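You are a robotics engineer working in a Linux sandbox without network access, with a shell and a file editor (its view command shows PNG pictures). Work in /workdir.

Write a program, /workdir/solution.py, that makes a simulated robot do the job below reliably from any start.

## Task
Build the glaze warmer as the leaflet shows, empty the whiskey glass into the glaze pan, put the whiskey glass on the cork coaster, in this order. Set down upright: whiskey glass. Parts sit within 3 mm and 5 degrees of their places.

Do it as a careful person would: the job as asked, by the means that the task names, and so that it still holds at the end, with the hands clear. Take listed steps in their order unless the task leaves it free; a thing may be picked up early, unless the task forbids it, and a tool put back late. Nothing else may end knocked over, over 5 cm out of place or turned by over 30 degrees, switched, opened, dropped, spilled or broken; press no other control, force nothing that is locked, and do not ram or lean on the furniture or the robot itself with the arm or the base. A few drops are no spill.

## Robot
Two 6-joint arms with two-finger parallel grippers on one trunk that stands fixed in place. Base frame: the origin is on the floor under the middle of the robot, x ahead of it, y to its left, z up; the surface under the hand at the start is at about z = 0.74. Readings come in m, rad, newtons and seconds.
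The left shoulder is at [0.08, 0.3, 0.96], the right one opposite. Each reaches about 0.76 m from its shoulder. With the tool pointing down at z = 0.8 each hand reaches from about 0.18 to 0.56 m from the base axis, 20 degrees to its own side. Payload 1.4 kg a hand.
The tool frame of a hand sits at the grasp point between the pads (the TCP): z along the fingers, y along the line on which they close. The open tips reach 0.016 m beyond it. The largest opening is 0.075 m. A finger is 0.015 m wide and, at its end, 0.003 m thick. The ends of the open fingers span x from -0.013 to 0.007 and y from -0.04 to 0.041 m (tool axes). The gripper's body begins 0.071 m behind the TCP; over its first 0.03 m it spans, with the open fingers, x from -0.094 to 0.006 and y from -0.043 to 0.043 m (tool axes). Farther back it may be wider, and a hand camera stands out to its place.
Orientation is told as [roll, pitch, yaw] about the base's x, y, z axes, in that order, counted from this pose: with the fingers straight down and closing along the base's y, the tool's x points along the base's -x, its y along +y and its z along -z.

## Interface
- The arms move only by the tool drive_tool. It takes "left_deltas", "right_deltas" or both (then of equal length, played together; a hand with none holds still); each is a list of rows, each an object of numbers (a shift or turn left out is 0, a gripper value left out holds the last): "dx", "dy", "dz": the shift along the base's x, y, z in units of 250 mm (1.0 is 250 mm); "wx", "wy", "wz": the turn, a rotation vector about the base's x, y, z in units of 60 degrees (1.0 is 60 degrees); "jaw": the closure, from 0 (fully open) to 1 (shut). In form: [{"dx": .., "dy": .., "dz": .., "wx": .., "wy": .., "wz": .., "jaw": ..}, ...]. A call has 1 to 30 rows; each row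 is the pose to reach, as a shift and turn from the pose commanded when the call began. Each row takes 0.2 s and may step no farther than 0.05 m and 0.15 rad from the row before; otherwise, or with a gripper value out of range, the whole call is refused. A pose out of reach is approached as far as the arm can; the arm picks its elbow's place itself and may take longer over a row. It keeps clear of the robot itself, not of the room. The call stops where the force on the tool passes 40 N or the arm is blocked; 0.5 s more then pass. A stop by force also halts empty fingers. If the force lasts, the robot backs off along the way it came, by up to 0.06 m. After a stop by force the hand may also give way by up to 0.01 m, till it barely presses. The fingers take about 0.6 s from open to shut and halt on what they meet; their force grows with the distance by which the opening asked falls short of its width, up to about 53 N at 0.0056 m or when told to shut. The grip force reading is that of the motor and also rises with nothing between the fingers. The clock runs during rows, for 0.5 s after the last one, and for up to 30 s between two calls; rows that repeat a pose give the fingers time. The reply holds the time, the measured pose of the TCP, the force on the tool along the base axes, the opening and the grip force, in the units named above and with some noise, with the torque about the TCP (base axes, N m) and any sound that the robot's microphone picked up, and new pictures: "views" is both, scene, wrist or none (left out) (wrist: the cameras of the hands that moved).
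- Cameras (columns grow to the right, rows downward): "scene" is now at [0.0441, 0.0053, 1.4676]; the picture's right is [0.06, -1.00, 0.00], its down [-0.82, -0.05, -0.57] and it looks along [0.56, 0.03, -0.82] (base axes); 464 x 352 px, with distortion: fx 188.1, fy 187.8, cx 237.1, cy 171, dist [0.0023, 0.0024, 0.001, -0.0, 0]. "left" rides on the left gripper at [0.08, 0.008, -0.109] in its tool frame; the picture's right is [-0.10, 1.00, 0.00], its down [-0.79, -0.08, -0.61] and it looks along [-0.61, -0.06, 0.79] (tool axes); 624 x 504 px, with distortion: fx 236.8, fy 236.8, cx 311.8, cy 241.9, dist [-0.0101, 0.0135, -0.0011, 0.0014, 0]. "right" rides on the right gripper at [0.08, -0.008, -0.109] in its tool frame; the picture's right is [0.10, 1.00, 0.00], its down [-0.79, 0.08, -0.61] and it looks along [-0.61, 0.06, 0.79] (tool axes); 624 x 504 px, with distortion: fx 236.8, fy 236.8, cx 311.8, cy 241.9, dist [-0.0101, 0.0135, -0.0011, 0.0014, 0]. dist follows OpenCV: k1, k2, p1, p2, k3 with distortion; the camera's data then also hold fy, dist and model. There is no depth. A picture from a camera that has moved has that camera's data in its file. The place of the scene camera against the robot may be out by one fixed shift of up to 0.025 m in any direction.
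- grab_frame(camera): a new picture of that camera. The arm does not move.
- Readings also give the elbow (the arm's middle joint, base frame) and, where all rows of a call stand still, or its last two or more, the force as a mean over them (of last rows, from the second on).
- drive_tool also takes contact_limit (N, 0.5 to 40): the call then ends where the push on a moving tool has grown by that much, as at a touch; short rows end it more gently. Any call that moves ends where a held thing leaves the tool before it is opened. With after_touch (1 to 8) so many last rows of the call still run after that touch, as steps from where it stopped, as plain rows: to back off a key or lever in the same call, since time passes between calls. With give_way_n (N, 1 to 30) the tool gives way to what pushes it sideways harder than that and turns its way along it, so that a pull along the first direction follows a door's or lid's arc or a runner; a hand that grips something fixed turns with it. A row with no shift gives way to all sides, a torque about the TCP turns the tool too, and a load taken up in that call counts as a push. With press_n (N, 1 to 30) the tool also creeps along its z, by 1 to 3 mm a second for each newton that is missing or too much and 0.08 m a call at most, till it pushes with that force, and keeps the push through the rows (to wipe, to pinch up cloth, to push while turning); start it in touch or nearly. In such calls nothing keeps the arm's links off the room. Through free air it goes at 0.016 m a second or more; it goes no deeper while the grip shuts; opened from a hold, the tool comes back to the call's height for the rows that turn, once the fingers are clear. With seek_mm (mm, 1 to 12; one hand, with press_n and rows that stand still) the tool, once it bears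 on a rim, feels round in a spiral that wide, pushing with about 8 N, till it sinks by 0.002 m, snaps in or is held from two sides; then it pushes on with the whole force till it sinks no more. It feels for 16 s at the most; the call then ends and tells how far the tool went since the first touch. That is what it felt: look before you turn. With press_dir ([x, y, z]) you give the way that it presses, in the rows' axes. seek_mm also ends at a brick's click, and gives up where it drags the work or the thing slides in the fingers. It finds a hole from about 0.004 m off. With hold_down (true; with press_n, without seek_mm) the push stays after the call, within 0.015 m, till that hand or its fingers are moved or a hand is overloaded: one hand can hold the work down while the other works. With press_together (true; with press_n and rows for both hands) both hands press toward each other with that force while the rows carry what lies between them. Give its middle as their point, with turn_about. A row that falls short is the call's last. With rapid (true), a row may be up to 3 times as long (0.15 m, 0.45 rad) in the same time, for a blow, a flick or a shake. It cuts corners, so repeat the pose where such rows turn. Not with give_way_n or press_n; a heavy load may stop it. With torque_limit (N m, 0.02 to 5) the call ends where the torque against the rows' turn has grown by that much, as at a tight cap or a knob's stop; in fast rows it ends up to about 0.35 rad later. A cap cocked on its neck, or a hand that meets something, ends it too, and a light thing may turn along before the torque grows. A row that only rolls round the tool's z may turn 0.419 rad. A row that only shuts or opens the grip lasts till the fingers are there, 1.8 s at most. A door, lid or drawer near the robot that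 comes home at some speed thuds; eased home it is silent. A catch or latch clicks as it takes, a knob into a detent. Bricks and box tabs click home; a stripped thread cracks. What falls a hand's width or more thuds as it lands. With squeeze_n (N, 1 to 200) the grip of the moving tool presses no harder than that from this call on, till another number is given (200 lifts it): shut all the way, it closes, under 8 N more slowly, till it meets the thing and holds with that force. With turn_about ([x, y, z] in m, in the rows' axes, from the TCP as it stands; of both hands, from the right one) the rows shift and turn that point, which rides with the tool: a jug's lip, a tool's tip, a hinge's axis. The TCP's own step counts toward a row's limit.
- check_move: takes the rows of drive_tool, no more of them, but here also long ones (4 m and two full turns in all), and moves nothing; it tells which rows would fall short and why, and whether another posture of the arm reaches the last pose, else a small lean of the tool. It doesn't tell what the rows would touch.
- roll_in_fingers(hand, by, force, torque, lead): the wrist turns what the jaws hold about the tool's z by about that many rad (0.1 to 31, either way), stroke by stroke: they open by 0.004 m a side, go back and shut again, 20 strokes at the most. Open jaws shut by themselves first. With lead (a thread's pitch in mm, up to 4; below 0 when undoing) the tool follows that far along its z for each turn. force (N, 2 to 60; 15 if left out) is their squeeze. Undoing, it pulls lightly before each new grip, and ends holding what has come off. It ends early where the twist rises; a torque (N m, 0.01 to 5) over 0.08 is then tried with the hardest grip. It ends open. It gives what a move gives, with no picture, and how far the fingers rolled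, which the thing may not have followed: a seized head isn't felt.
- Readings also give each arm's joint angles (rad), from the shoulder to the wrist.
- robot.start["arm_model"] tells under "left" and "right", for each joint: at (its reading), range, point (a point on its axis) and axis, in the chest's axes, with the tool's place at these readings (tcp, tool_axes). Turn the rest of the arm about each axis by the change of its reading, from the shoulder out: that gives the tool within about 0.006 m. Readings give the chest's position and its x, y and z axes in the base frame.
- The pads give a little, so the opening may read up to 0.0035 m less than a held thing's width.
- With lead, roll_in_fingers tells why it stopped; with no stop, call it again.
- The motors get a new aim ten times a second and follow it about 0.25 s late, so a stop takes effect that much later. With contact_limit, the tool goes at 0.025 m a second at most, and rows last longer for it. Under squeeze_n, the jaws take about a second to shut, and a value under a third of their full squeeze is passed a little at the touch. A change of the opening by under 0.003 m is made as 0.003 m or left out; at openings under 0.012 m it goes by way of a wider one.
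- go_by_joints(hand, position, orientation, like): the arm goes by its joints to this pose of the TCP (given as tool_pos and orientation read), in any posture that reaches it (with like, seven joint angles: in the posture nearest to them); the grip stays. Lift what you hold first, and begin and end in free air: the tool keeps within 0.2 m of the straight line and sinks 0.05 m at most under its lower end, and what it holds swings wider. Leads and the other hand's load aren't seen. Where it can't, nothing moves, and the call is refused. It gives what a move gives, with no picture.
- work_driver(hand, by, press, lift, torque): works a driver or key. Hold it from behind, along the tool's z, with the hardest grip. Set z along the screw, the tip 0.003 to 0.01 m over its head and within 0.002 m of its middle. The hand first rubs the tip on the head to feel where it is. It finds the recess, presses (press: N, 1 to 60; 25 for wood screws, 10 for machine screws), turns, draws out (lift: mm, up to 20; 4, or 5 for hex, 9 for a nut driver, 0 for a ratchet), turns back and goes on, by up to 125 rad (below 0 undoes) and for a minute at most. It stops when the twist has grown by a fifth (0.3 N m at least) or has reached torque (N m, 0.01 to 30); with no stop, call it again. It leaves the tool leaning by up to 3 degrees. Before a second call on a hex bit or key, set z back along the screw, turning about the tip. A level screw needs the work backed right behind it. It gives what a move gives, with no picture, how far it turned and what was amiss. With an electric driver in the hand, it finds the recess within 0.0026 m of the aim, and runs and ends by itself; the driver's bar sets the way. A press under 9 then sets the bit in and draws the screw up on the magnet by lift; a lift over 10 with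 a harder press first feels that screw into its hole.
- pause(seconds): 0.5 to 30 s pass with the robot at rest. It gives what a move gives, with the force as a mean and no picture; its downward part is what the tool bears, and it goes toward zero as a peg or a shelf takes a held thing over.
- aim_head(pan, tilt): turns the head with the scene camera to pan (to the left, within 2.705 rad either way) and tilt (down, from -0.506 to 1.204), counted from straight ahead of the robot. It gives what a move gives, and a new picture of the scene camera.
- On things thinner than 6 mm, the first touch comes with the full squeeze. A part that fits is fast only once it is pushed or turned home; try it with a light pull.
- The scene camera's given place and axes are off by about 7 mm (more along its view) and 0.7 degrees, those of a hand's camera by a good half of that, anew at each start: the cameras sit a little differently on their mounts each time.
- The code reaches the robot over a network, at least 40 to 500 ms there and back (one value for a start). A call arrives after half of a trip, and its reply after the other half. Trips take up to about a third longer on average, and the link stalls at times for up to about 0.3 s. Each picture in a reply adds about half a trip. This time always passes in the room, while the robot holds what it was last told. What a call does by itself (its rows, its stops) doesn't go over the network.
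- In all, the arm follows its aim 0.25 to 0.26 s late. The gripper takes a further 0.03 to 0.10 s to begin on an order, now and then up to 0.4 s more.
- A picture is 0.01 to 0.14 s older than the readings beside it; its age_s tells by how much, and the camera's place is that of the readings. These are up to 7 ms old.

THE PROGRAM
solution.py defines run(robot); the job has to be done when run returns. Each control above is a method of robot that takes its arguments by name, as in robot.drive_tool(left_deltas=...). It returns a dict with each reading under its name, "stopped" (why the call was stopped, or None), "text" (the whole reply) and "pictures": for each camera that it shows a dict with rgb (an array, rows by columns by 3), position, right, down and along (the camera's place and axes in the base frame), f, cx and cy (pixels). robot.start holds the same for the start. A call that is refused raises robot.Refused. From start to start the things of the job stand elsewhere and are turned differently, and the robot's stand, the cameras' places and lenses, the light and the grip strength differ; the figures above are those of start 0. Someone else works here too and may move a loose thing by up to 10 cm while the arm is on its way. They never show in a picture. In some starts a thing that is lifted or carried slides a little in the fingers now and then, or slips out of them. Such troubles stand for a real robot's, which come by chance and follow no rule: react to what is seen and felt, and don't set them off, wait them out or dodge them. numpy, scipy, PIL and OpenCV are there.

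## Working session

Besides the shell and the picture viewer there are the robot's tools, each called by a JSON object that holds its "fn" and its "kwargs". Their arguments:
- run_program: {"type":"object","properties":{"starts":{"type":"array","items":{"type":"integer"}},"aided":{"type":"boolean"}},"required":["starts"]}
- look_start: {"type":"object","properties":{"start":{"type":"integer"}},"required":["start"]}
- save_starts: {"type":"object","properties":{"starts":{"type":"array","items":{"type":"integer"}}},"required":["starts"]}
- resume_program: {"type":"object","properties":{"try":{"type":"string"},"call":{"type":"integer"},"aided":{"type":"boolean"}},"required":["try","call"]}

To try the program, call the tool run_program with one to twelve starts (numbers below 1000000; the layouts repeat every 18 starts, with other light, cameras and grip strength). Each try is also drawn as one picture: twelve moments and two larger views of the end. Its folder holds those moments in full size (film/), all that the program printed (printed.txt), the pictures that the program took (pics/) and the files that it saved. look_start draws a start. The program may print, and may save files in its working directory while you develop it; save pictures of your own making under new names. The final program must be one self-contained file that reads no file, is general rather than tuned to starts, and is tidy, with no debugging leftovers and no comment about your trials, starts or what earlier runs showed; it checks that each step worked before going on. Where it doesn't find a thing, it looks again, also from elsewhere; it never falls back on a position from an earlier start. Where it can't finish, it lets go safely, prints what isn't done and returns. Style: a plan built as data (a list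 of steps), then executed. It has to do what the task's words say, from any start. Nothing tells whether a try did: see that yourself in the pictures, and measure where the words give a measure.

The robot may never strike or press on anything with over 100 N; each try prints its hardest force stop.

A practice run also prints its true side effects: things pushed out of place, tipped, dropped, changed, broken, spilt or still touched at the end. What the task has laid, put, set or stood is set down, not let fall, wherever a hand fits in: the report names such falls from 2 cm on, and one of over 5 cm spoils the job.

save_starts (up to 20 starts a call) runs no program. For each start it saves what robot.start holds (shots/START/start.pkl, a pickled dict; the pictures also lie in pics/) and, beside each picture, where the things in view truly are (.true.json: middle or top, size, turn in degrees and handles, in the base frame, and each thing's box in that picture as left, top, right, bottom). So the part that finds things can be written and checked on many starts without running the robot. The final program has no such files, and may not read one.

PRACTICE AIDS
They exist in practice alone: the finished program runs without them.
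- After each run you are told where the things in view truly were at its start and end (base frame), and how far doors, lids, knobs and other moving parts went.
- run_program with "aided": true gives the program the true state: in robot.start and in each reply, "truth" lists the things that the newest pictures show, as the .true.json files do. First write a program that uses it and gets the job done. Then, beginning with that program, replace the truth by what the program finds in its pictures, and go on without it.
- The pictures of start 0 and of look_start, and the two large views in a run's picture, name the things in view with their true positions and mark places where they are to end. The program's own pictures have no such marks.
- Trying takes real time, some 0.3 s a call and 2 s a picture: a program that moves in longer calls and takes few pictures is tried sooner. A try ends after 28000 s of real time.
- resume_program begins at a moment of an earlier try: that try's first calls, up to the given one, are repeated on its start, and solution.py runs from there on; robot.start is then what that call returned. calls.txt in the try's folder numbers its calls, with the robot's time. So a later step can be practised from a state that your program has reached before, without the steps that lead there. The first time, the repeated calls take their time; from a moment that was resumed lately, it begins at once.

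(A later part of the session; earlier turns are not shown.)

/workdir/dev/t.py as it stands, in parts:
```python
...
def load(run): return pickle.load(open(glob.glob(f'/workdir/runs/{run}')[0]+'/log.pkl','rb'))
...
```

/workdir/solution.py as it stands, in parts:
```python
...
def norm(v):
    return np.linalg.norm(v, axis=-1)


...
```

View /workdir/v/m1.png

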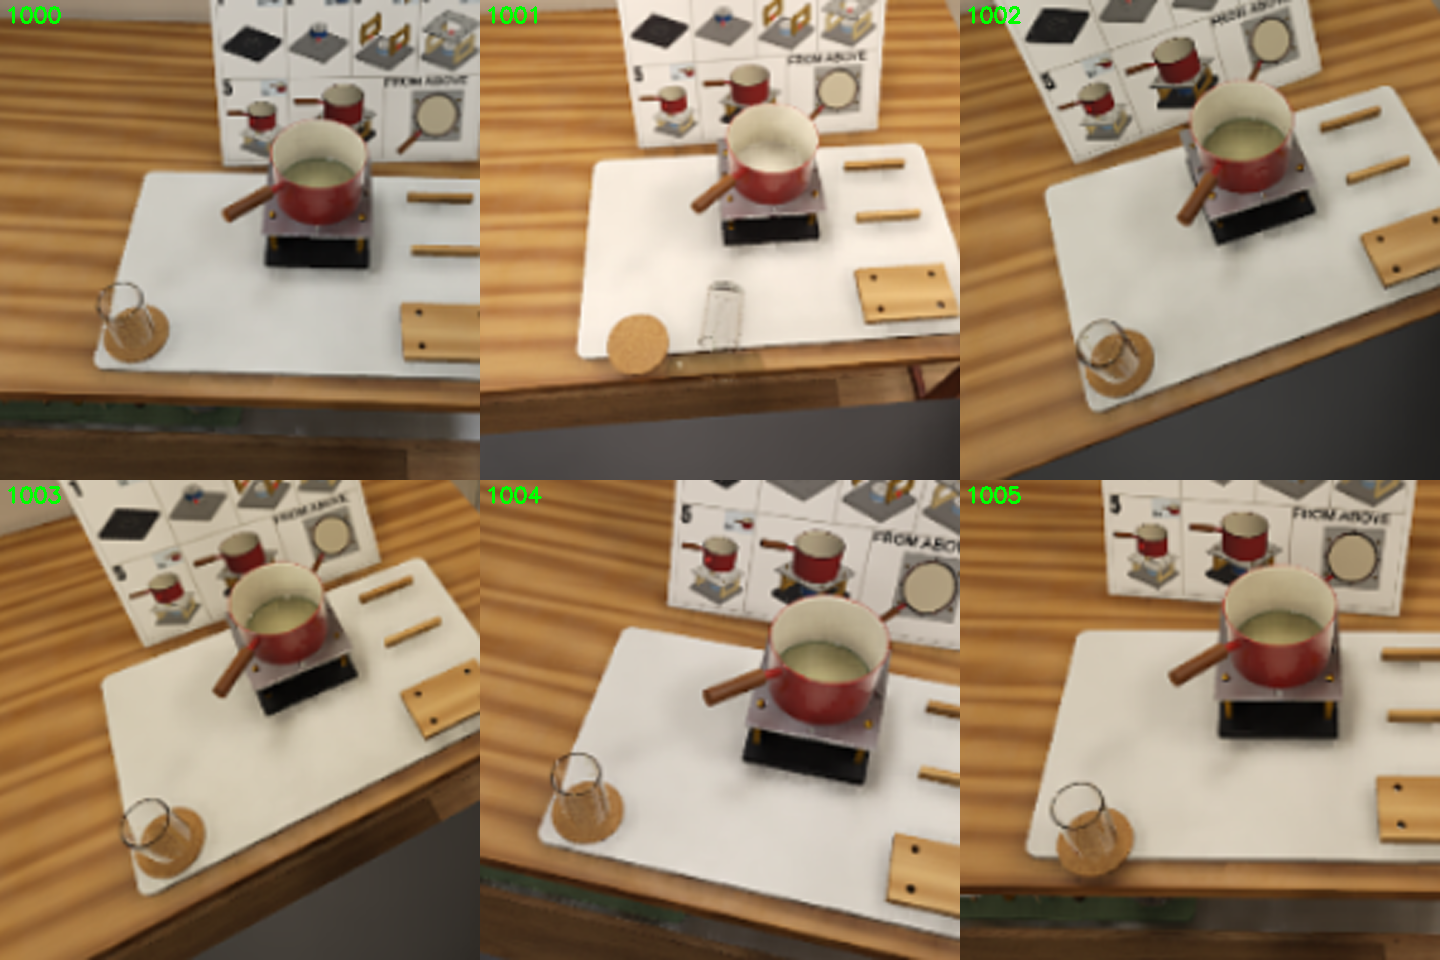

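View /workdir/v/m2.png

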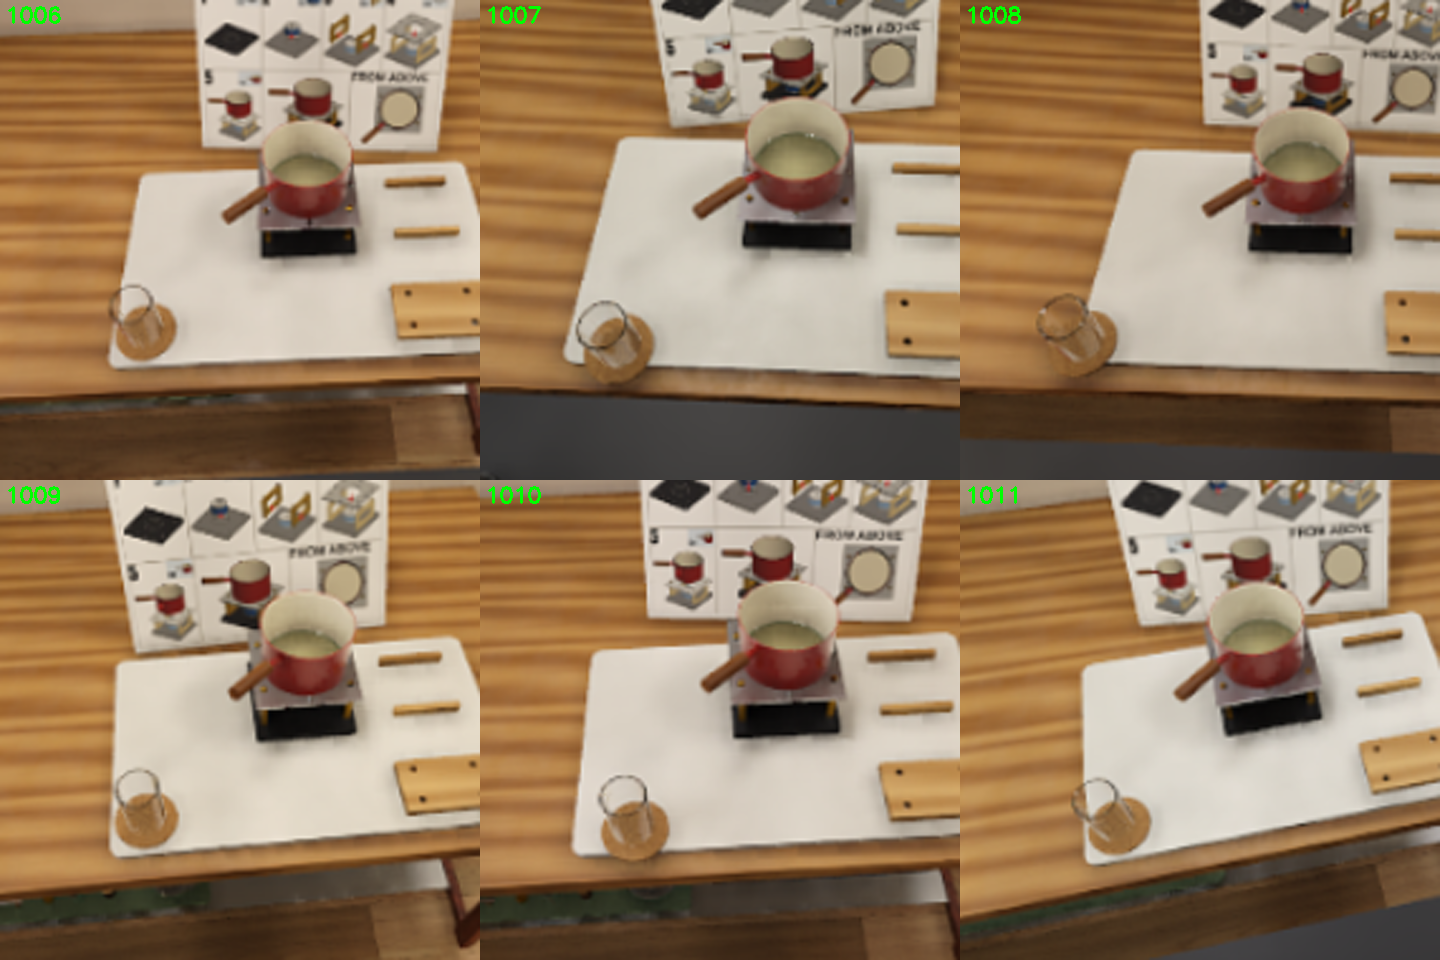

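{"fn": "run_program", "kwargs": {"starts": [1012,1013,1014,1015,1016,1017,1018,1019,1020,1021,1022,1023]}}

```text
start 1012: the program ran to its end; ended at 605 s after 229 calls; force stops 0; side effects: none; picture: runs/029_start1012/film.png
truly, at the start (base frame, m): fuel can middle [0.291, -0.041, 0.772], turned 88.0 degrees; side frame middle [0.308, -0.265, 0.797], turned 0.0 degrees; side frame middle [0.356, -0.265, 0.797], turned 0.0 degrees; top plate middle [0.512, -0.27, 0.774], turned -90.0 degrees; glaze pan middle [0.468, 0.1, 0.794], turned -180.0 degrees; whiskey glass middle [0.275, 0.059, 0.792], turned -56.0 degrees; cork coaster middle [0.287, 0.166, 0.755], turned -3.0 degrees; white prep board middle [0.442, -0.085, 0.754], turned -90.0 degrees; warmer base middle [0.502, -0.085, 0.76], turned -90.0 degrees; glaze warmer leaflet middle [0.748, -0.128, 0.873], turned -91.0 degrees
truly, at the end (base frame, m): fuel can middle [0.503, -0.084, 0.778], turned 81.0 degrees; side frame middle [0.502, -0.145, 0.8], turned -90.0 degrees; side frame middle [0.502, -0.025, 0.8], turned -90.0 degrees; top plate middle [0.501, -0.085, 0.837], turned -90.0 degrees; glaze pan middle [0.471, -0.055, 0.877], turned 135.0 degrees; whiskey glass middle [0.286, 0.165, 0.798], turned -57.0 degrees; cork coaster middle [0.287, 0.167, 0.755], turned -4.0 degrees

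start 1013: the program ran to its end; ended at 822 s after 305 calls; force stops 0; side effects: none; picture: runs/029_start1013/film.png
truly, at the start (base frame, m): fuel can middle [0.427, 0.018, 0.772], turned 92.0 degrees; side frame middle [0.358, -0.215, 0.797], turned 0.0 degrees; side frame middle [0.406, -0.215, 0.797], turned 0.0 degrees; top plate middle [0.562, -0.22, 0.774], turned -90.0 degrees; glaze pan middle [0.518, 0.15, 0.794], turned -180.0 degrees; whiskey glass middle [0.338, 0.044, 0.792], turned 82.0 degrees; cork coaster middle [0.37, 0.197, 0.755], turned -90.0 degrees; white prep board middle [0.492, -0.035, 0.754], turned -90.0 degrees; warmer base middle [0.552, -0.035, 0.76], turned -90.0 degrees
truly, at the end (base frame, m): fuel can middle [0.551, -0.034, 0.778], turned 69.0 degrees; side frame middle [0.552, 0.025, 0.8], turned -90.0 degrees; top plate middle [0.552, -0.035, 0.837], turned -90.0 degrees; glaze pan middle [0.519, -0.002, 0.877], turned 135.0 degrees; whiskey glass middle [0.37, 0.198, 0.798], turned 109.0 degrees; cork coaster middle [0.37, 0.197, 0.755], turned -90.0 degrees
Trouble trying to stand a side frame in the right holes: the right hand was stopped: stopped in row 5 (right hand): the held thing left the tool; the commanded pose is now the measured one
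Trouble trying to set the pan between the plate's pins, handle to the near left: the pan sits off its place

start 1014: the program ran to its end; ended at 553 s after 219 calls; force stops 0; side effects: none; picture: runs/029_start1014/film.png
truly, at the start (base frame, m): fuel can middle [0.308, -0.004, 0.772], turned 0.0 degrees; side frame middle [0.308, -0.215, 0.797], turned 0.0 degrees; side frame middle [0.356, -0.215, 0.797], turned 0.0 degrees; top plate middle [0.512, -0.22, 0.774], turned -90.0 degrees; glaze pan middle [0.5, 0.223, 0.794], turned 100.0 degrees; whiskey glass middle [0.366, 0.109, 0.792], turned -37.0 degrees; cork coaster middle [0.339, 0.23, 0.755], turned 143.0 degrees; white prep board middle [0.442, -0.035, 0.754], turned -90.0 degrees; warmer base middle [0.502, -0.035, 0.76], turned -90.0 degrees
truly, at the end (base frame, m): side frame middle [0.502, -0.095, 0.8], turned -90.0 degrees; side frame middle [0.502, 0.025, 0.8], turned -90.0 degrees; top plate middle [0.502, -0.036, 0.837], turned -90.0 degrees; glaze pan middle [0.472, -0.004, 0.877], turned 136.0 degrees; whiskey glass middle [0.338, 0.23, 0.798], turned 33.0 degrees; cork coaster middle [0.339, 0.231, 0.755], turned 143.0 degrees

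start 1015: the program ran to its end; ended at 608 s after 221 calls; force stops 0; side effects: none; picture: runs/029_start1015/film.png
truly, at the start (base frame, m): fuel can middle [0.427, -0.11, 0.772], turned -16.0 degrees; side frame middle [0.358, -0.265, 0.797], turned 0.0 degrees; side frame middle [0.406, -0.265, 0.797], turned 0.0 degrees; top plate middle [0.562, -0.27, 0.774], turned -90.0 degrees; glaze pan middle [0.539, 0.161, 0.794], turned 91.0 degrees; whiskey glass middle [0.422, 0.025, 0.792], turned -105.0 degrees; cork coaster middle [0.363, 0.183, 0.755], turned 68.0 degrees; white prep board middle [0.492, -0.085, 0.754], turned -90.0 degrees; warmer base middle [0.552, -0.085, 0.76], turned -90.0 degrees
truly, at the end (base frame, m): fuel can middle [0.553, -0.085, 0.778], turned -16.0 degrees; side frame middle [0.551, -0.145, 0.8], turned -90.0 degrees; side frame middle [0.552, -0.025, 0.8], turned -90.0 degrees; top plate middle [0.552, -0.085, 0.837], turned -90.0 degrees; glaze pan middle [0.522, -0.054, 0.877], turned 135.0 degrees; whiskey glass middle [0.365, 0.185, 0.798], turned -55.0 degrees; cork coaster middle [0.363, 0.183, 0.755], turned 68.0 degrees

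start 1016: the program ran to its end; ended at 640 s after 247 calls; force stops 0; side effects: none; picture: runs/029_start1016/film.png
truly, at the start (base frame, m): fuel can middle [0.287, -0.152, 0.772], turned 171.0 degrees; side frame middle [0.308, -0.265, 0.797], turned 0.0 degrees; side frame middle [0.356, -0.265, 0.797], turned 0.0 degrees; top plate middle [0.512, -0.27, 0.774], turned -90.0 degrees; glaze pan middle [0.468, 0.1, 0.794], turned -180.0 degrees; whiskey glass middle [0.316, 0.06, 0.792], turned -179.0 degrees; cork coaster middle [0.304, 0.203, 0.753], turned 0.0 degrees; white prep board middle [0.442, -0.085, 0.754], turned -90.0 degrees; warmer base middle [0.502, -0.085, 0.76], turned -90.0 degrees; glaze warmer leaflet middle [0.768, -0.063, 0.873], turned -101.0 degrees
truly, at the end (base frame, m): fuel can middle [0.502, -0.086, 0.778], turned -178.0 degrees; side frame middle [0.502, -0.145, 0.8], turned -90.0 degrees; side frame middle [0.502, -0.025, 0.8], turned -90.0 degrees; top plate middle [0.502, -0.086, 0.837], turned -90.0 degrees; glaze pan middle [0.47, -0.053, 0.877], turned 136.0 degrees; whiskey glass middle [0.302, 0.18, 0.798], turned -178.0 degrees; cork coaster middle [0.303, 0.18, 0.755], turned -9.0 degrees

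start 1017: the program ran to its end; ended at 830 s after 291 calls; force stops 0; side effects: none; picture: runs/029_start1017/film.png
truly, at the start (base frame, m): fuel can middle [0.436, -0.18, 0.772], turned 86.0 degrees; side frame middle [0.408, -0.315, 0.797], turned 0.0 degrees; side frame middle [0.456, -0.315, 0.797], turned 0.0 degrees; top plate middle [0.612, -0.32, 0.774], turned -90.0 degrees; glaze pan middle [0.583, 0.18, 0.787], turned 41.0 degrees; whiskey glass middle [0.376, -0.091, 0.792], turned -118.0 degrees; cork coaster middle [0.389, 0.111, 0.755], turned 103.0 degrees; white prep board middle [0.542, -0.135, 0.754], turned -90.0 degrees; warmer base middle [0.602, -0.135, 0.76], turned -90.0 degrees
truly, at the end (base frame, m): fuel can middle [0.603, -0.134, 0.778], turned 40.0 degrees; side frame middle [0.601, -0.075, 0.8], turned 90.0 degrees; side frame middle [0.601, -0.195, 0.8], turned 90.0 degrees; top plate middle [0.601, -0.135, 0.837], turned -90.0 degrees; glaze pan middle [0.569, -0.103, 0.877], turned 135.0 degrees; whiskey glass middle [0.39, 0.111, 0.798], turned -78.0 degrees; cork coaster middle [0.39, 0.111, 0.755], turned 103.0 degrees
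Trouble trying to put the fuel can into the recess of the base: the fingers have missed the can

start 1018: the program ran to its end; ended at 620 s after 229 calls; force stops 0; side effects: none; picture: runs/029_start1018/film.png
truly, at the start (base frame, m): fuel can middle [0.385, -0.041, 0.772], turned -46.0 degrees; side frame middle [0.408, -0.165, 0.797], turned 0.0 degrees; side frame middle [0.456, -0.165, 0.797], turned 0.0 degrees; top plate middle [0.612, -0.17, 0.774], turned -90.0 degrees; glaze pan middle [0.568, 0.2, 0.794], turned -180.0 degrees; whiskey glass middle [0.414, 0.057, 0.792], turned -175.0 degrees; cork coaster middle [0.42, 0.247, 0.755], turned -90.0 degrees; white prep board middle [0.542, 0.015, 0.754], turned -90.0 degrees; warmer base middle [0.602, 0.015, 0.76], turned -90.0 degrees
truly, at the end (base frame, m): fuel can middle [0.603, 0.014, 0.778], turned -55.0 degrees; side frame middle [0.602, -0.045, 0.8], turned -90.0 degrees; side frame middle [0.601, 0.075, 0.8], turned 90.0 degrees; top plate middle [0.602, 0.015, 0.837], turned -90.0 degrees; glaze pan middle [0.57, 0.046, 0.877], turned 135.0 degrees; whiskey glass middle [0.42, 0.244, 0.798], turned 155.0 degrees; cork coaster middle [0.421, 0.247, 0.755], turned -90.0 degrees

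start 1019: the program ran to its end; ended at 619 s after 231 calls; force stops 0; side effects: none; picture: runs/029_start1019/film.png
truly, at the start (base frame, m): fuel can middle [0.298, -0.167, 0.772], turned 94.0 degrees; side frame middle [0.308, -0.265, 0.797], turned 0.0 degrees; side frame middle [0.356, -0.265, 0.797], turned 0.0 degrees; top plate middle [0.512, -0.27, 0.774], turned -90.0 degrees; glaze pan middle [0.468, 0.1, 0.794], turned -180.0 degrees; whiskey glass middle [0.327, 0.015, 0.792], turned -90.0 degrees; cork coaster middle [0.287, 0.112, 0.755], turned -70.0 degrees; white prep board middle [0.442, -0.085, 0.754], turned -90.0 degrees; warmer base middle [0.502, -0.085, 0.76], turned -90.0 degrees; glaze warmer leaflet middle [0.743, -0.085, 0.873], turned -88.0 degrees
truly, at the end (base frame, m): fuel can middle [0.502, -0.085, 0.778], turned 114.0 degrees; side frame middle [0.501, -0.145, 0.8], turned -89.0 degrees; side frame middle [0.502, -0.025, 0.8], turned -90.0 degrees; top plate middle [0.502, -0.085, 0.837], turned -90.0 degrees; glaze pan middle [0.471, -0.054, 0.877], turned 133.0 degrees; whiskey glass middle [0.287, 0.115, 0.798], turned -70.0 degrees; cork coaster middle [0.288, 0.112, 0.755], turned -70.0 degrees

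start 1020: the program ran to its end; ended at 894 s after 332 calls; force stops 0; side effects: none; picture: runs/029_start1020/film.png
truly, at the start (base frame, m): fuel can middle [0.226, -0.118, 0.772], turned -164.0 degrees; side frame middle [0.258, -0.315, 0.797], turned 0.0 degrees; side frame middle [0.306, -0.315, 0.797], turned 0.0 degrees; top plate middle [0.462, -0.32, 0.774], turned -90.0 degrees; glaze pan middle [0.418, 0.05, 0.794], turned -180.0 degrees; whiskey glass middle [0.227, 0.003, 0.792], turned -150.0 degrees; cork coaster middle [0.27, 0.097, 0.755], turned -90.0 degrees; white prep board middle [0.392, -0.135, 0.754], turned -90.0 degrees; warmer base middle [0.452, -0.135, 0.76], turned -90.0 degrees; glaze warmer leaflet middle [0.709, -0.105, 0.873], turned -84.0 degrees
truly, at the end (base frame, m): fuel can middle [0.452, -0.135, 0.778], turned 21.0 degrees; side frame middle [0.451, -0.195, 0.8], turned 90.0 degrees; side frame middle [0.452, -0.075, 0.8], turned 90.0 degrees; top plate middle [0.452, -0.135, 0.837], turned -90.0 degrees; glaze pan middle [0.42, -0.104, 0.877], turned 135.0 degrees; whiskey glass middle [0.27, 0.098, 0.798], turned -179.0 degrees; cork coaster middle [0.27, 0.097, 0.755], turned -90.0 degrees
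Trouble trying to put the fuel can into the recess of the base: the left hand was stopped: stopped in row 8 (left hand): the held thing left the tool; the commanded pose is now the measured one
Trouble trying to stand a side frame in the right holes: the right hand was stopped: stopped in row 12 (right hand): the held thing left the tool; the commanded pose is now the measured one

start 1021: the program ran to its end; ended at 582 s after 228 calls; force stops 0; side effects: none; picture: runs/029_start1021/film.png
truly, at the start (base frame, m): fuel can middle [0.275, -0.139, 0.772], turned -134.0 degrees; side frame middle [0.308, -0.265, 0.797], turned 0.0 degrees; side frame middle [0.356, -0.265, 0.797], turned 0.0 degrees; top plate middle [0.512, -0.27, 0.774], turned -90.0 degrees; glaze pan middle [0.468, 0.1, 0.794], turned -180.0 degrees; whiskey glass middle [0.281, 0.046, 0.792], turned -109.0 degrees; cork coaster middle [0.32, 0.147, 0.755], turned -90.0 degrees; white prep board middle [0.442, -0.085, 0.754], turned -90.0 degrees; warmer base middle [0.502, -0.085, 0.76], turned -90.0 degrees; glaze warmer leaflet middle [0.738, -0.087, 0.873], turned -91.0 degrees
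truly, at the end (base frame, m): fuel can middle [0.502, -0.085, 0.778], turned -63.0 degrees; side frame middle [0.501, -0.145, 0.8], turned -90.0 degrees; side frame middle [0.502, -0.024, 0.8], turned -90.0 degrees; top plate middle [0.501, -0.085, 0.837], turned -90.0 degrees; glaze pan middle [0.471, -0.055, 0.877], turned 135.0 degrees; whiskey glass middle [0.321, 0.149, 0.798], turned -129.0 degrees; cork coaster middle [0.32, 0.147, 0.755], turned -90.0 degrees

start 1022: the program ran to its end; ended at 727 s after 270 calls; force stops 0; side effects: none; picture: runs/029_start1022/film.png
truly, at the start (base frame, m): fuel can middle [0.349, -0.049, 0.772], turned 129.0 degrees; side frame middle [0.358, -0.165, 0.797], turned 0.0 degrees; side frame middle [0.406, -0.165, 0.797], turned 0.0 degrees; top plate middle [0.562, -0.17, 0.774], turned -90.0 degrees; glaze pan middle [0.542, 0.289, 0.794], turned 77.0 degrees; whiskey glass middle [0.343, 0.107, 0.792], turned 144.0 degrees; cork coaster middle [0.37, 0.247, 0.755], turned -90.0 degrees; white prep board middle [0.492, 0.015, 0.754], turned -90.0 degrees; warmer base middle [0.552, 0.015, 0.76], turned -90.0 degrees
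truly, at the end (base frame, m): fuel can middle [0.553, 0.015, 0.778], turned 128.0 degrees; side frame middle [0.551, -0.045, 0.8], turned -90.0 degrees; side frame middle [0.552, 0.075, 0.8], turned 90.0 degrees; top plate middle [0.552, 0.015, 0.837], turned -90.0 degrees; glaze pan middle [0.52, 0.047, 0.877], turned 134.0 degrees; whiskey glass middle [0.37, 0.246, 0.798], turned 44.0 degrees; cork coaster middle [0.37, 0.247, 0.755], turned -90.0 degrees
Trouble trying to lay the top plate on the frames' pegs: the right hand was stopped: stopped in row 12 (right hand): the held thing left the tool; the commanded pose is now the measured one
Trouble trying to lay the top plate on the frames' pegs: the right hand was stopped: stopped in row 6 (right hand): the held thing left the tool; the commanded pose is now the measured one

start 1023: the program ran to its end; ended at 631 s after 239 calls; force stops 0; side effects: none; picture: runs/029_start1023/film.png
truly, at the start (base frame, m): fuel can middle [0.456, -0.054, 0.772], turned -113.0 degrees; side frame middle [0.408, -0.165, 0.797], turned 0.0 degrees; side frame middle [0.456, -0.165, 0.797], turned 0.0 degrees; top plate middle [0.612, -0.17, 0.774], turned -90.0 degrees; glaze pan middle [0.568, 0.2, 0.794], turned -180.0 degrees; whiskey glass middle [0.382, 0.071, 0.792], turned -102.0 degrees; cork coaster middle [0.389, 0.217, 0.755], turned 66.0 degrees; white prep board middle [0.542, 0.015, 0.754], turned -90.0 degrees; warmer base middle [0.602, 0.015, 0.76], turned -90.0 degrees
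truly, at the end (base frame, m): fuel can middle [0.601, 0.015, 0.778], turned -78.0 degrees; side frame middle [0.602, -0.045, 0.8], turned -90.0 degrees; side frame middle [0.601, 0.075, 0.8], turned 90.0 degrees; top plate middle [0.601, 0.015, 0.837], turned -90.0 degrees; glaze pan middle [0.571, 0.047, 0.877], turned 134.0 degrees; whiskey glass middle [0.389, 0.216, 0.798], turned -92.0 degrees; cork coaster middle [0.39, 0.217, 0.755], turned 66.0 degrees
```

```bash
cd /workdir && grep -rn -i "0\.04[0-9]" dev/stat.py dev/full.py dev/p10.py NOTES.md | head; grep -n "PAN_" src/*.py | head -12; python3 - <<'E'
import json,glob
f=sorted(glob.glob('shots/*/pics/*scene*.true.json'))[0]
t=json.load(open(f))
for x in (t if isinstance(t,list) else t.get('things',t)):
    if 'pan' in json.dumps(x): print(x)
E
python3 - <<'E'
import cv2,glob,numpy as np
ims=[]
for d in sorted(glob.glob('runs/029*')):
    big=cv2.imread(d+'/film.png')[600:1000,0:640]
    m=(big[...,0]>200)&(big[...,2]>200)&(big[...,1]<70)
    ys,xs=np.nonzero(m);cx,cy=(xs.min()+xs.max())//2,(ys.min()+ys.max())//2
    im=cv2.imread(sorted(glob.glob(d+'/film/*.png'))[-1]);s=95
    im=cv2.copyMakeBorder(im,s,s,s,s,cv2.BORDER_CONSTANT)
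    c=cv2.resize(im[cy:cy+2*s,cx:cx+2*s],(400,400),interpolation=cv2.INTER_CUBIC)
    cv2.putText(c,d.split('start')[-1],(5,22),0,.7,(0,255,0),2);ims.append(c)
cv2.imwrite('v/m1.png',np.vstack([np.hstack(ims[i:i+4]) for i in (0,4,8)]))
E
```

```text
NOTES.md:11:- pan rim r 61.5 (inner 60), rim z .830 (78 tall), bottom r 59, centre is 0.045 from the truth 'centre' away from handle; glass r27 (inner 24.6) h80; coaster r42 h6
src/20_shapes.py:7:PAN_RADIUS, PAN_HEIGHT = 0.061, 0.078
src/20_shapes.py:283:    s.drum(PAN_RADIUS, 0.04, PAN_HEIGHT)
src/75_grips.py:187:    height = PAN_HEIGHT + clearance + np.maximum(foot_room, -0.05 * np.cos(tilt))
src/75_grips.py:188:    lip = origin(pan) - (PAN_RADIUS - inset) * out[..., 0] + times(height, UP)
src/80_handling.py:91:        return np.cross(before, spoke())[2] / PAN_RADIUS ** 2
{'name': 'glaze pan', 'centre': [0.482, 0.343, 0.784], 'size': [0.214, 0.123, 0.085], 'yaw': 85.0, 'tilt': 14, 'foot_top_z': [0.715, 0.852], 'handles': [[0.488, 0.419, 0.795]], 'box': [150, 155, 190, 189]}
```

View /workdir/v/m1.png

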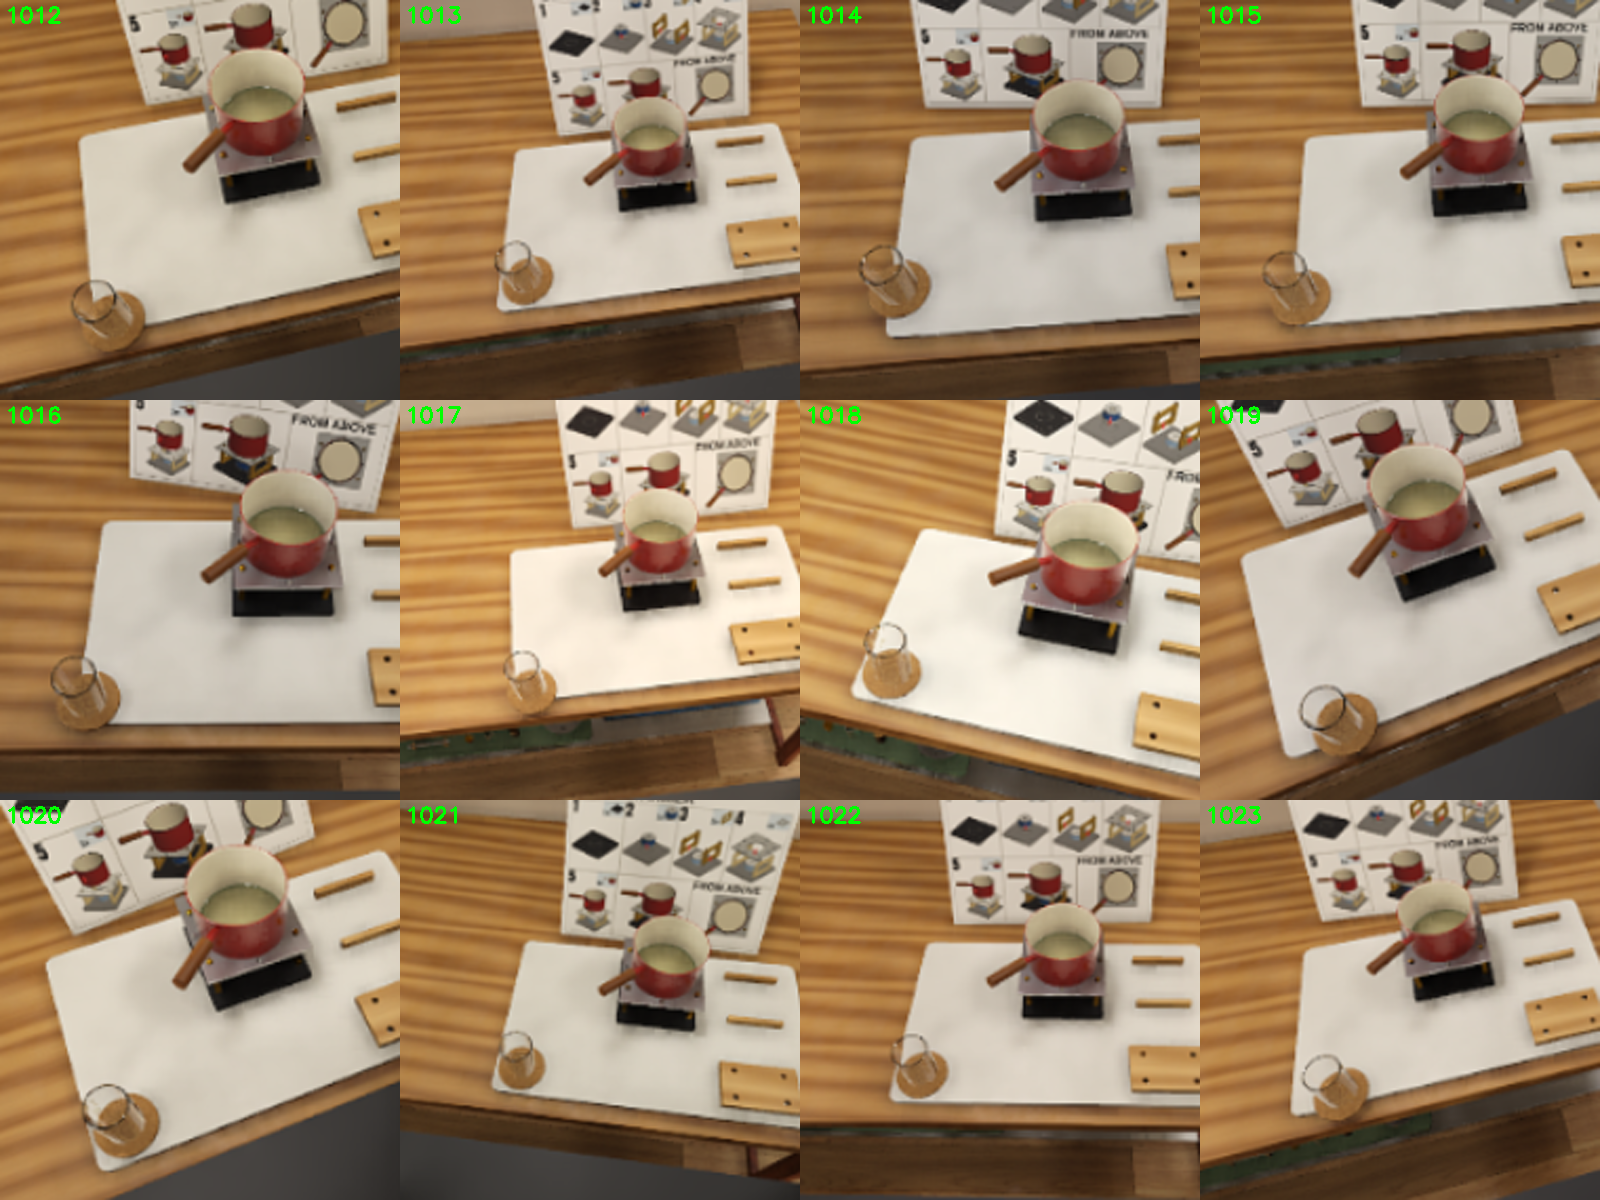

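```bash
cd /workdir && python3 - <<'E'
import numpy as np
# start: base xy, pan middle xy, pan yaw (reported to 1 mm / 1 degree)
R={1012:(.502,-.085,.471,-.055,135),1013:(.552,-.035,.519,-.002,135),1014:(.502,-.035,.472,-.004,136),1015:(.552,-.085,.522,-.054,135),
1016:(.502,-.085,.470,-.053,136),1017:(.602,-.135,.569,-.103,135),1018:(.602,.015,.570,.046,135),1019:(.502,-.085,.471,-.054,133),
1020:(.452,-.135,.420,-.104,135),1021:(.502,-.085,.471,-.055,135),1022:(.552,.015,.520,.047,134),1023:(.602,.015,.571,.047,134)}
for k,(bx,by,px,py,a) in R.items():
    t=np.radians(a);c=np.array([px,py])-.045*np.array([np.cos(t),np.sin(t)])
    print(k,'pan off %.1f mm, %d deg'%(1e3*np.linalg.norm(c-[bx,by]),a-135))
E
md5sum solution.py; for d in runs/029*; do cmp -s $d/solution.py solution.py && echo -n "same " || echo -n "DIFF "; done; echo; cat runs/026*/printed.txt runs/029*/printed.txt | grep "left the tool" | cut -d: -f1 | sort | uniq -c
```

```text
1012 pan off 2.0 mm, 0 deg
1013 pan off 1.7 mm, 0 deg
1014 pan off 2.4 mm, 1 deg
1015 pan off 2.0 mm, 0 deg
1016 pan off 0.8 mm, 1 deg
1017 pan off 1.2 mm, 0 deg
1018 pan off 0.8 mm, 0 deg
1019 pan off 1.9 mm, -2 deg
1020 pan off 0.8 mm, 0 deg
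1021 pan off 2.0 mm, 0 deg
1022 pan off 0.8 mm, -1 deg
1023 pan off 0.5 mm, -1 deg
662e6aa2147c8df09dea073c63cb0208  solution.py
same same same same same same same same same same same same 
      1 Trouble trying to empty the whiskey glass into the pan
      2 Trouble trying to lay the top plate on the frames' pegs
      1 Trouble trying to put the fuel can into the recess of the base
      1 Trouble trying to set the pan between the plate's pins, handle to the near left
      4 Trouble trying to stand a side frame in the right holes
```

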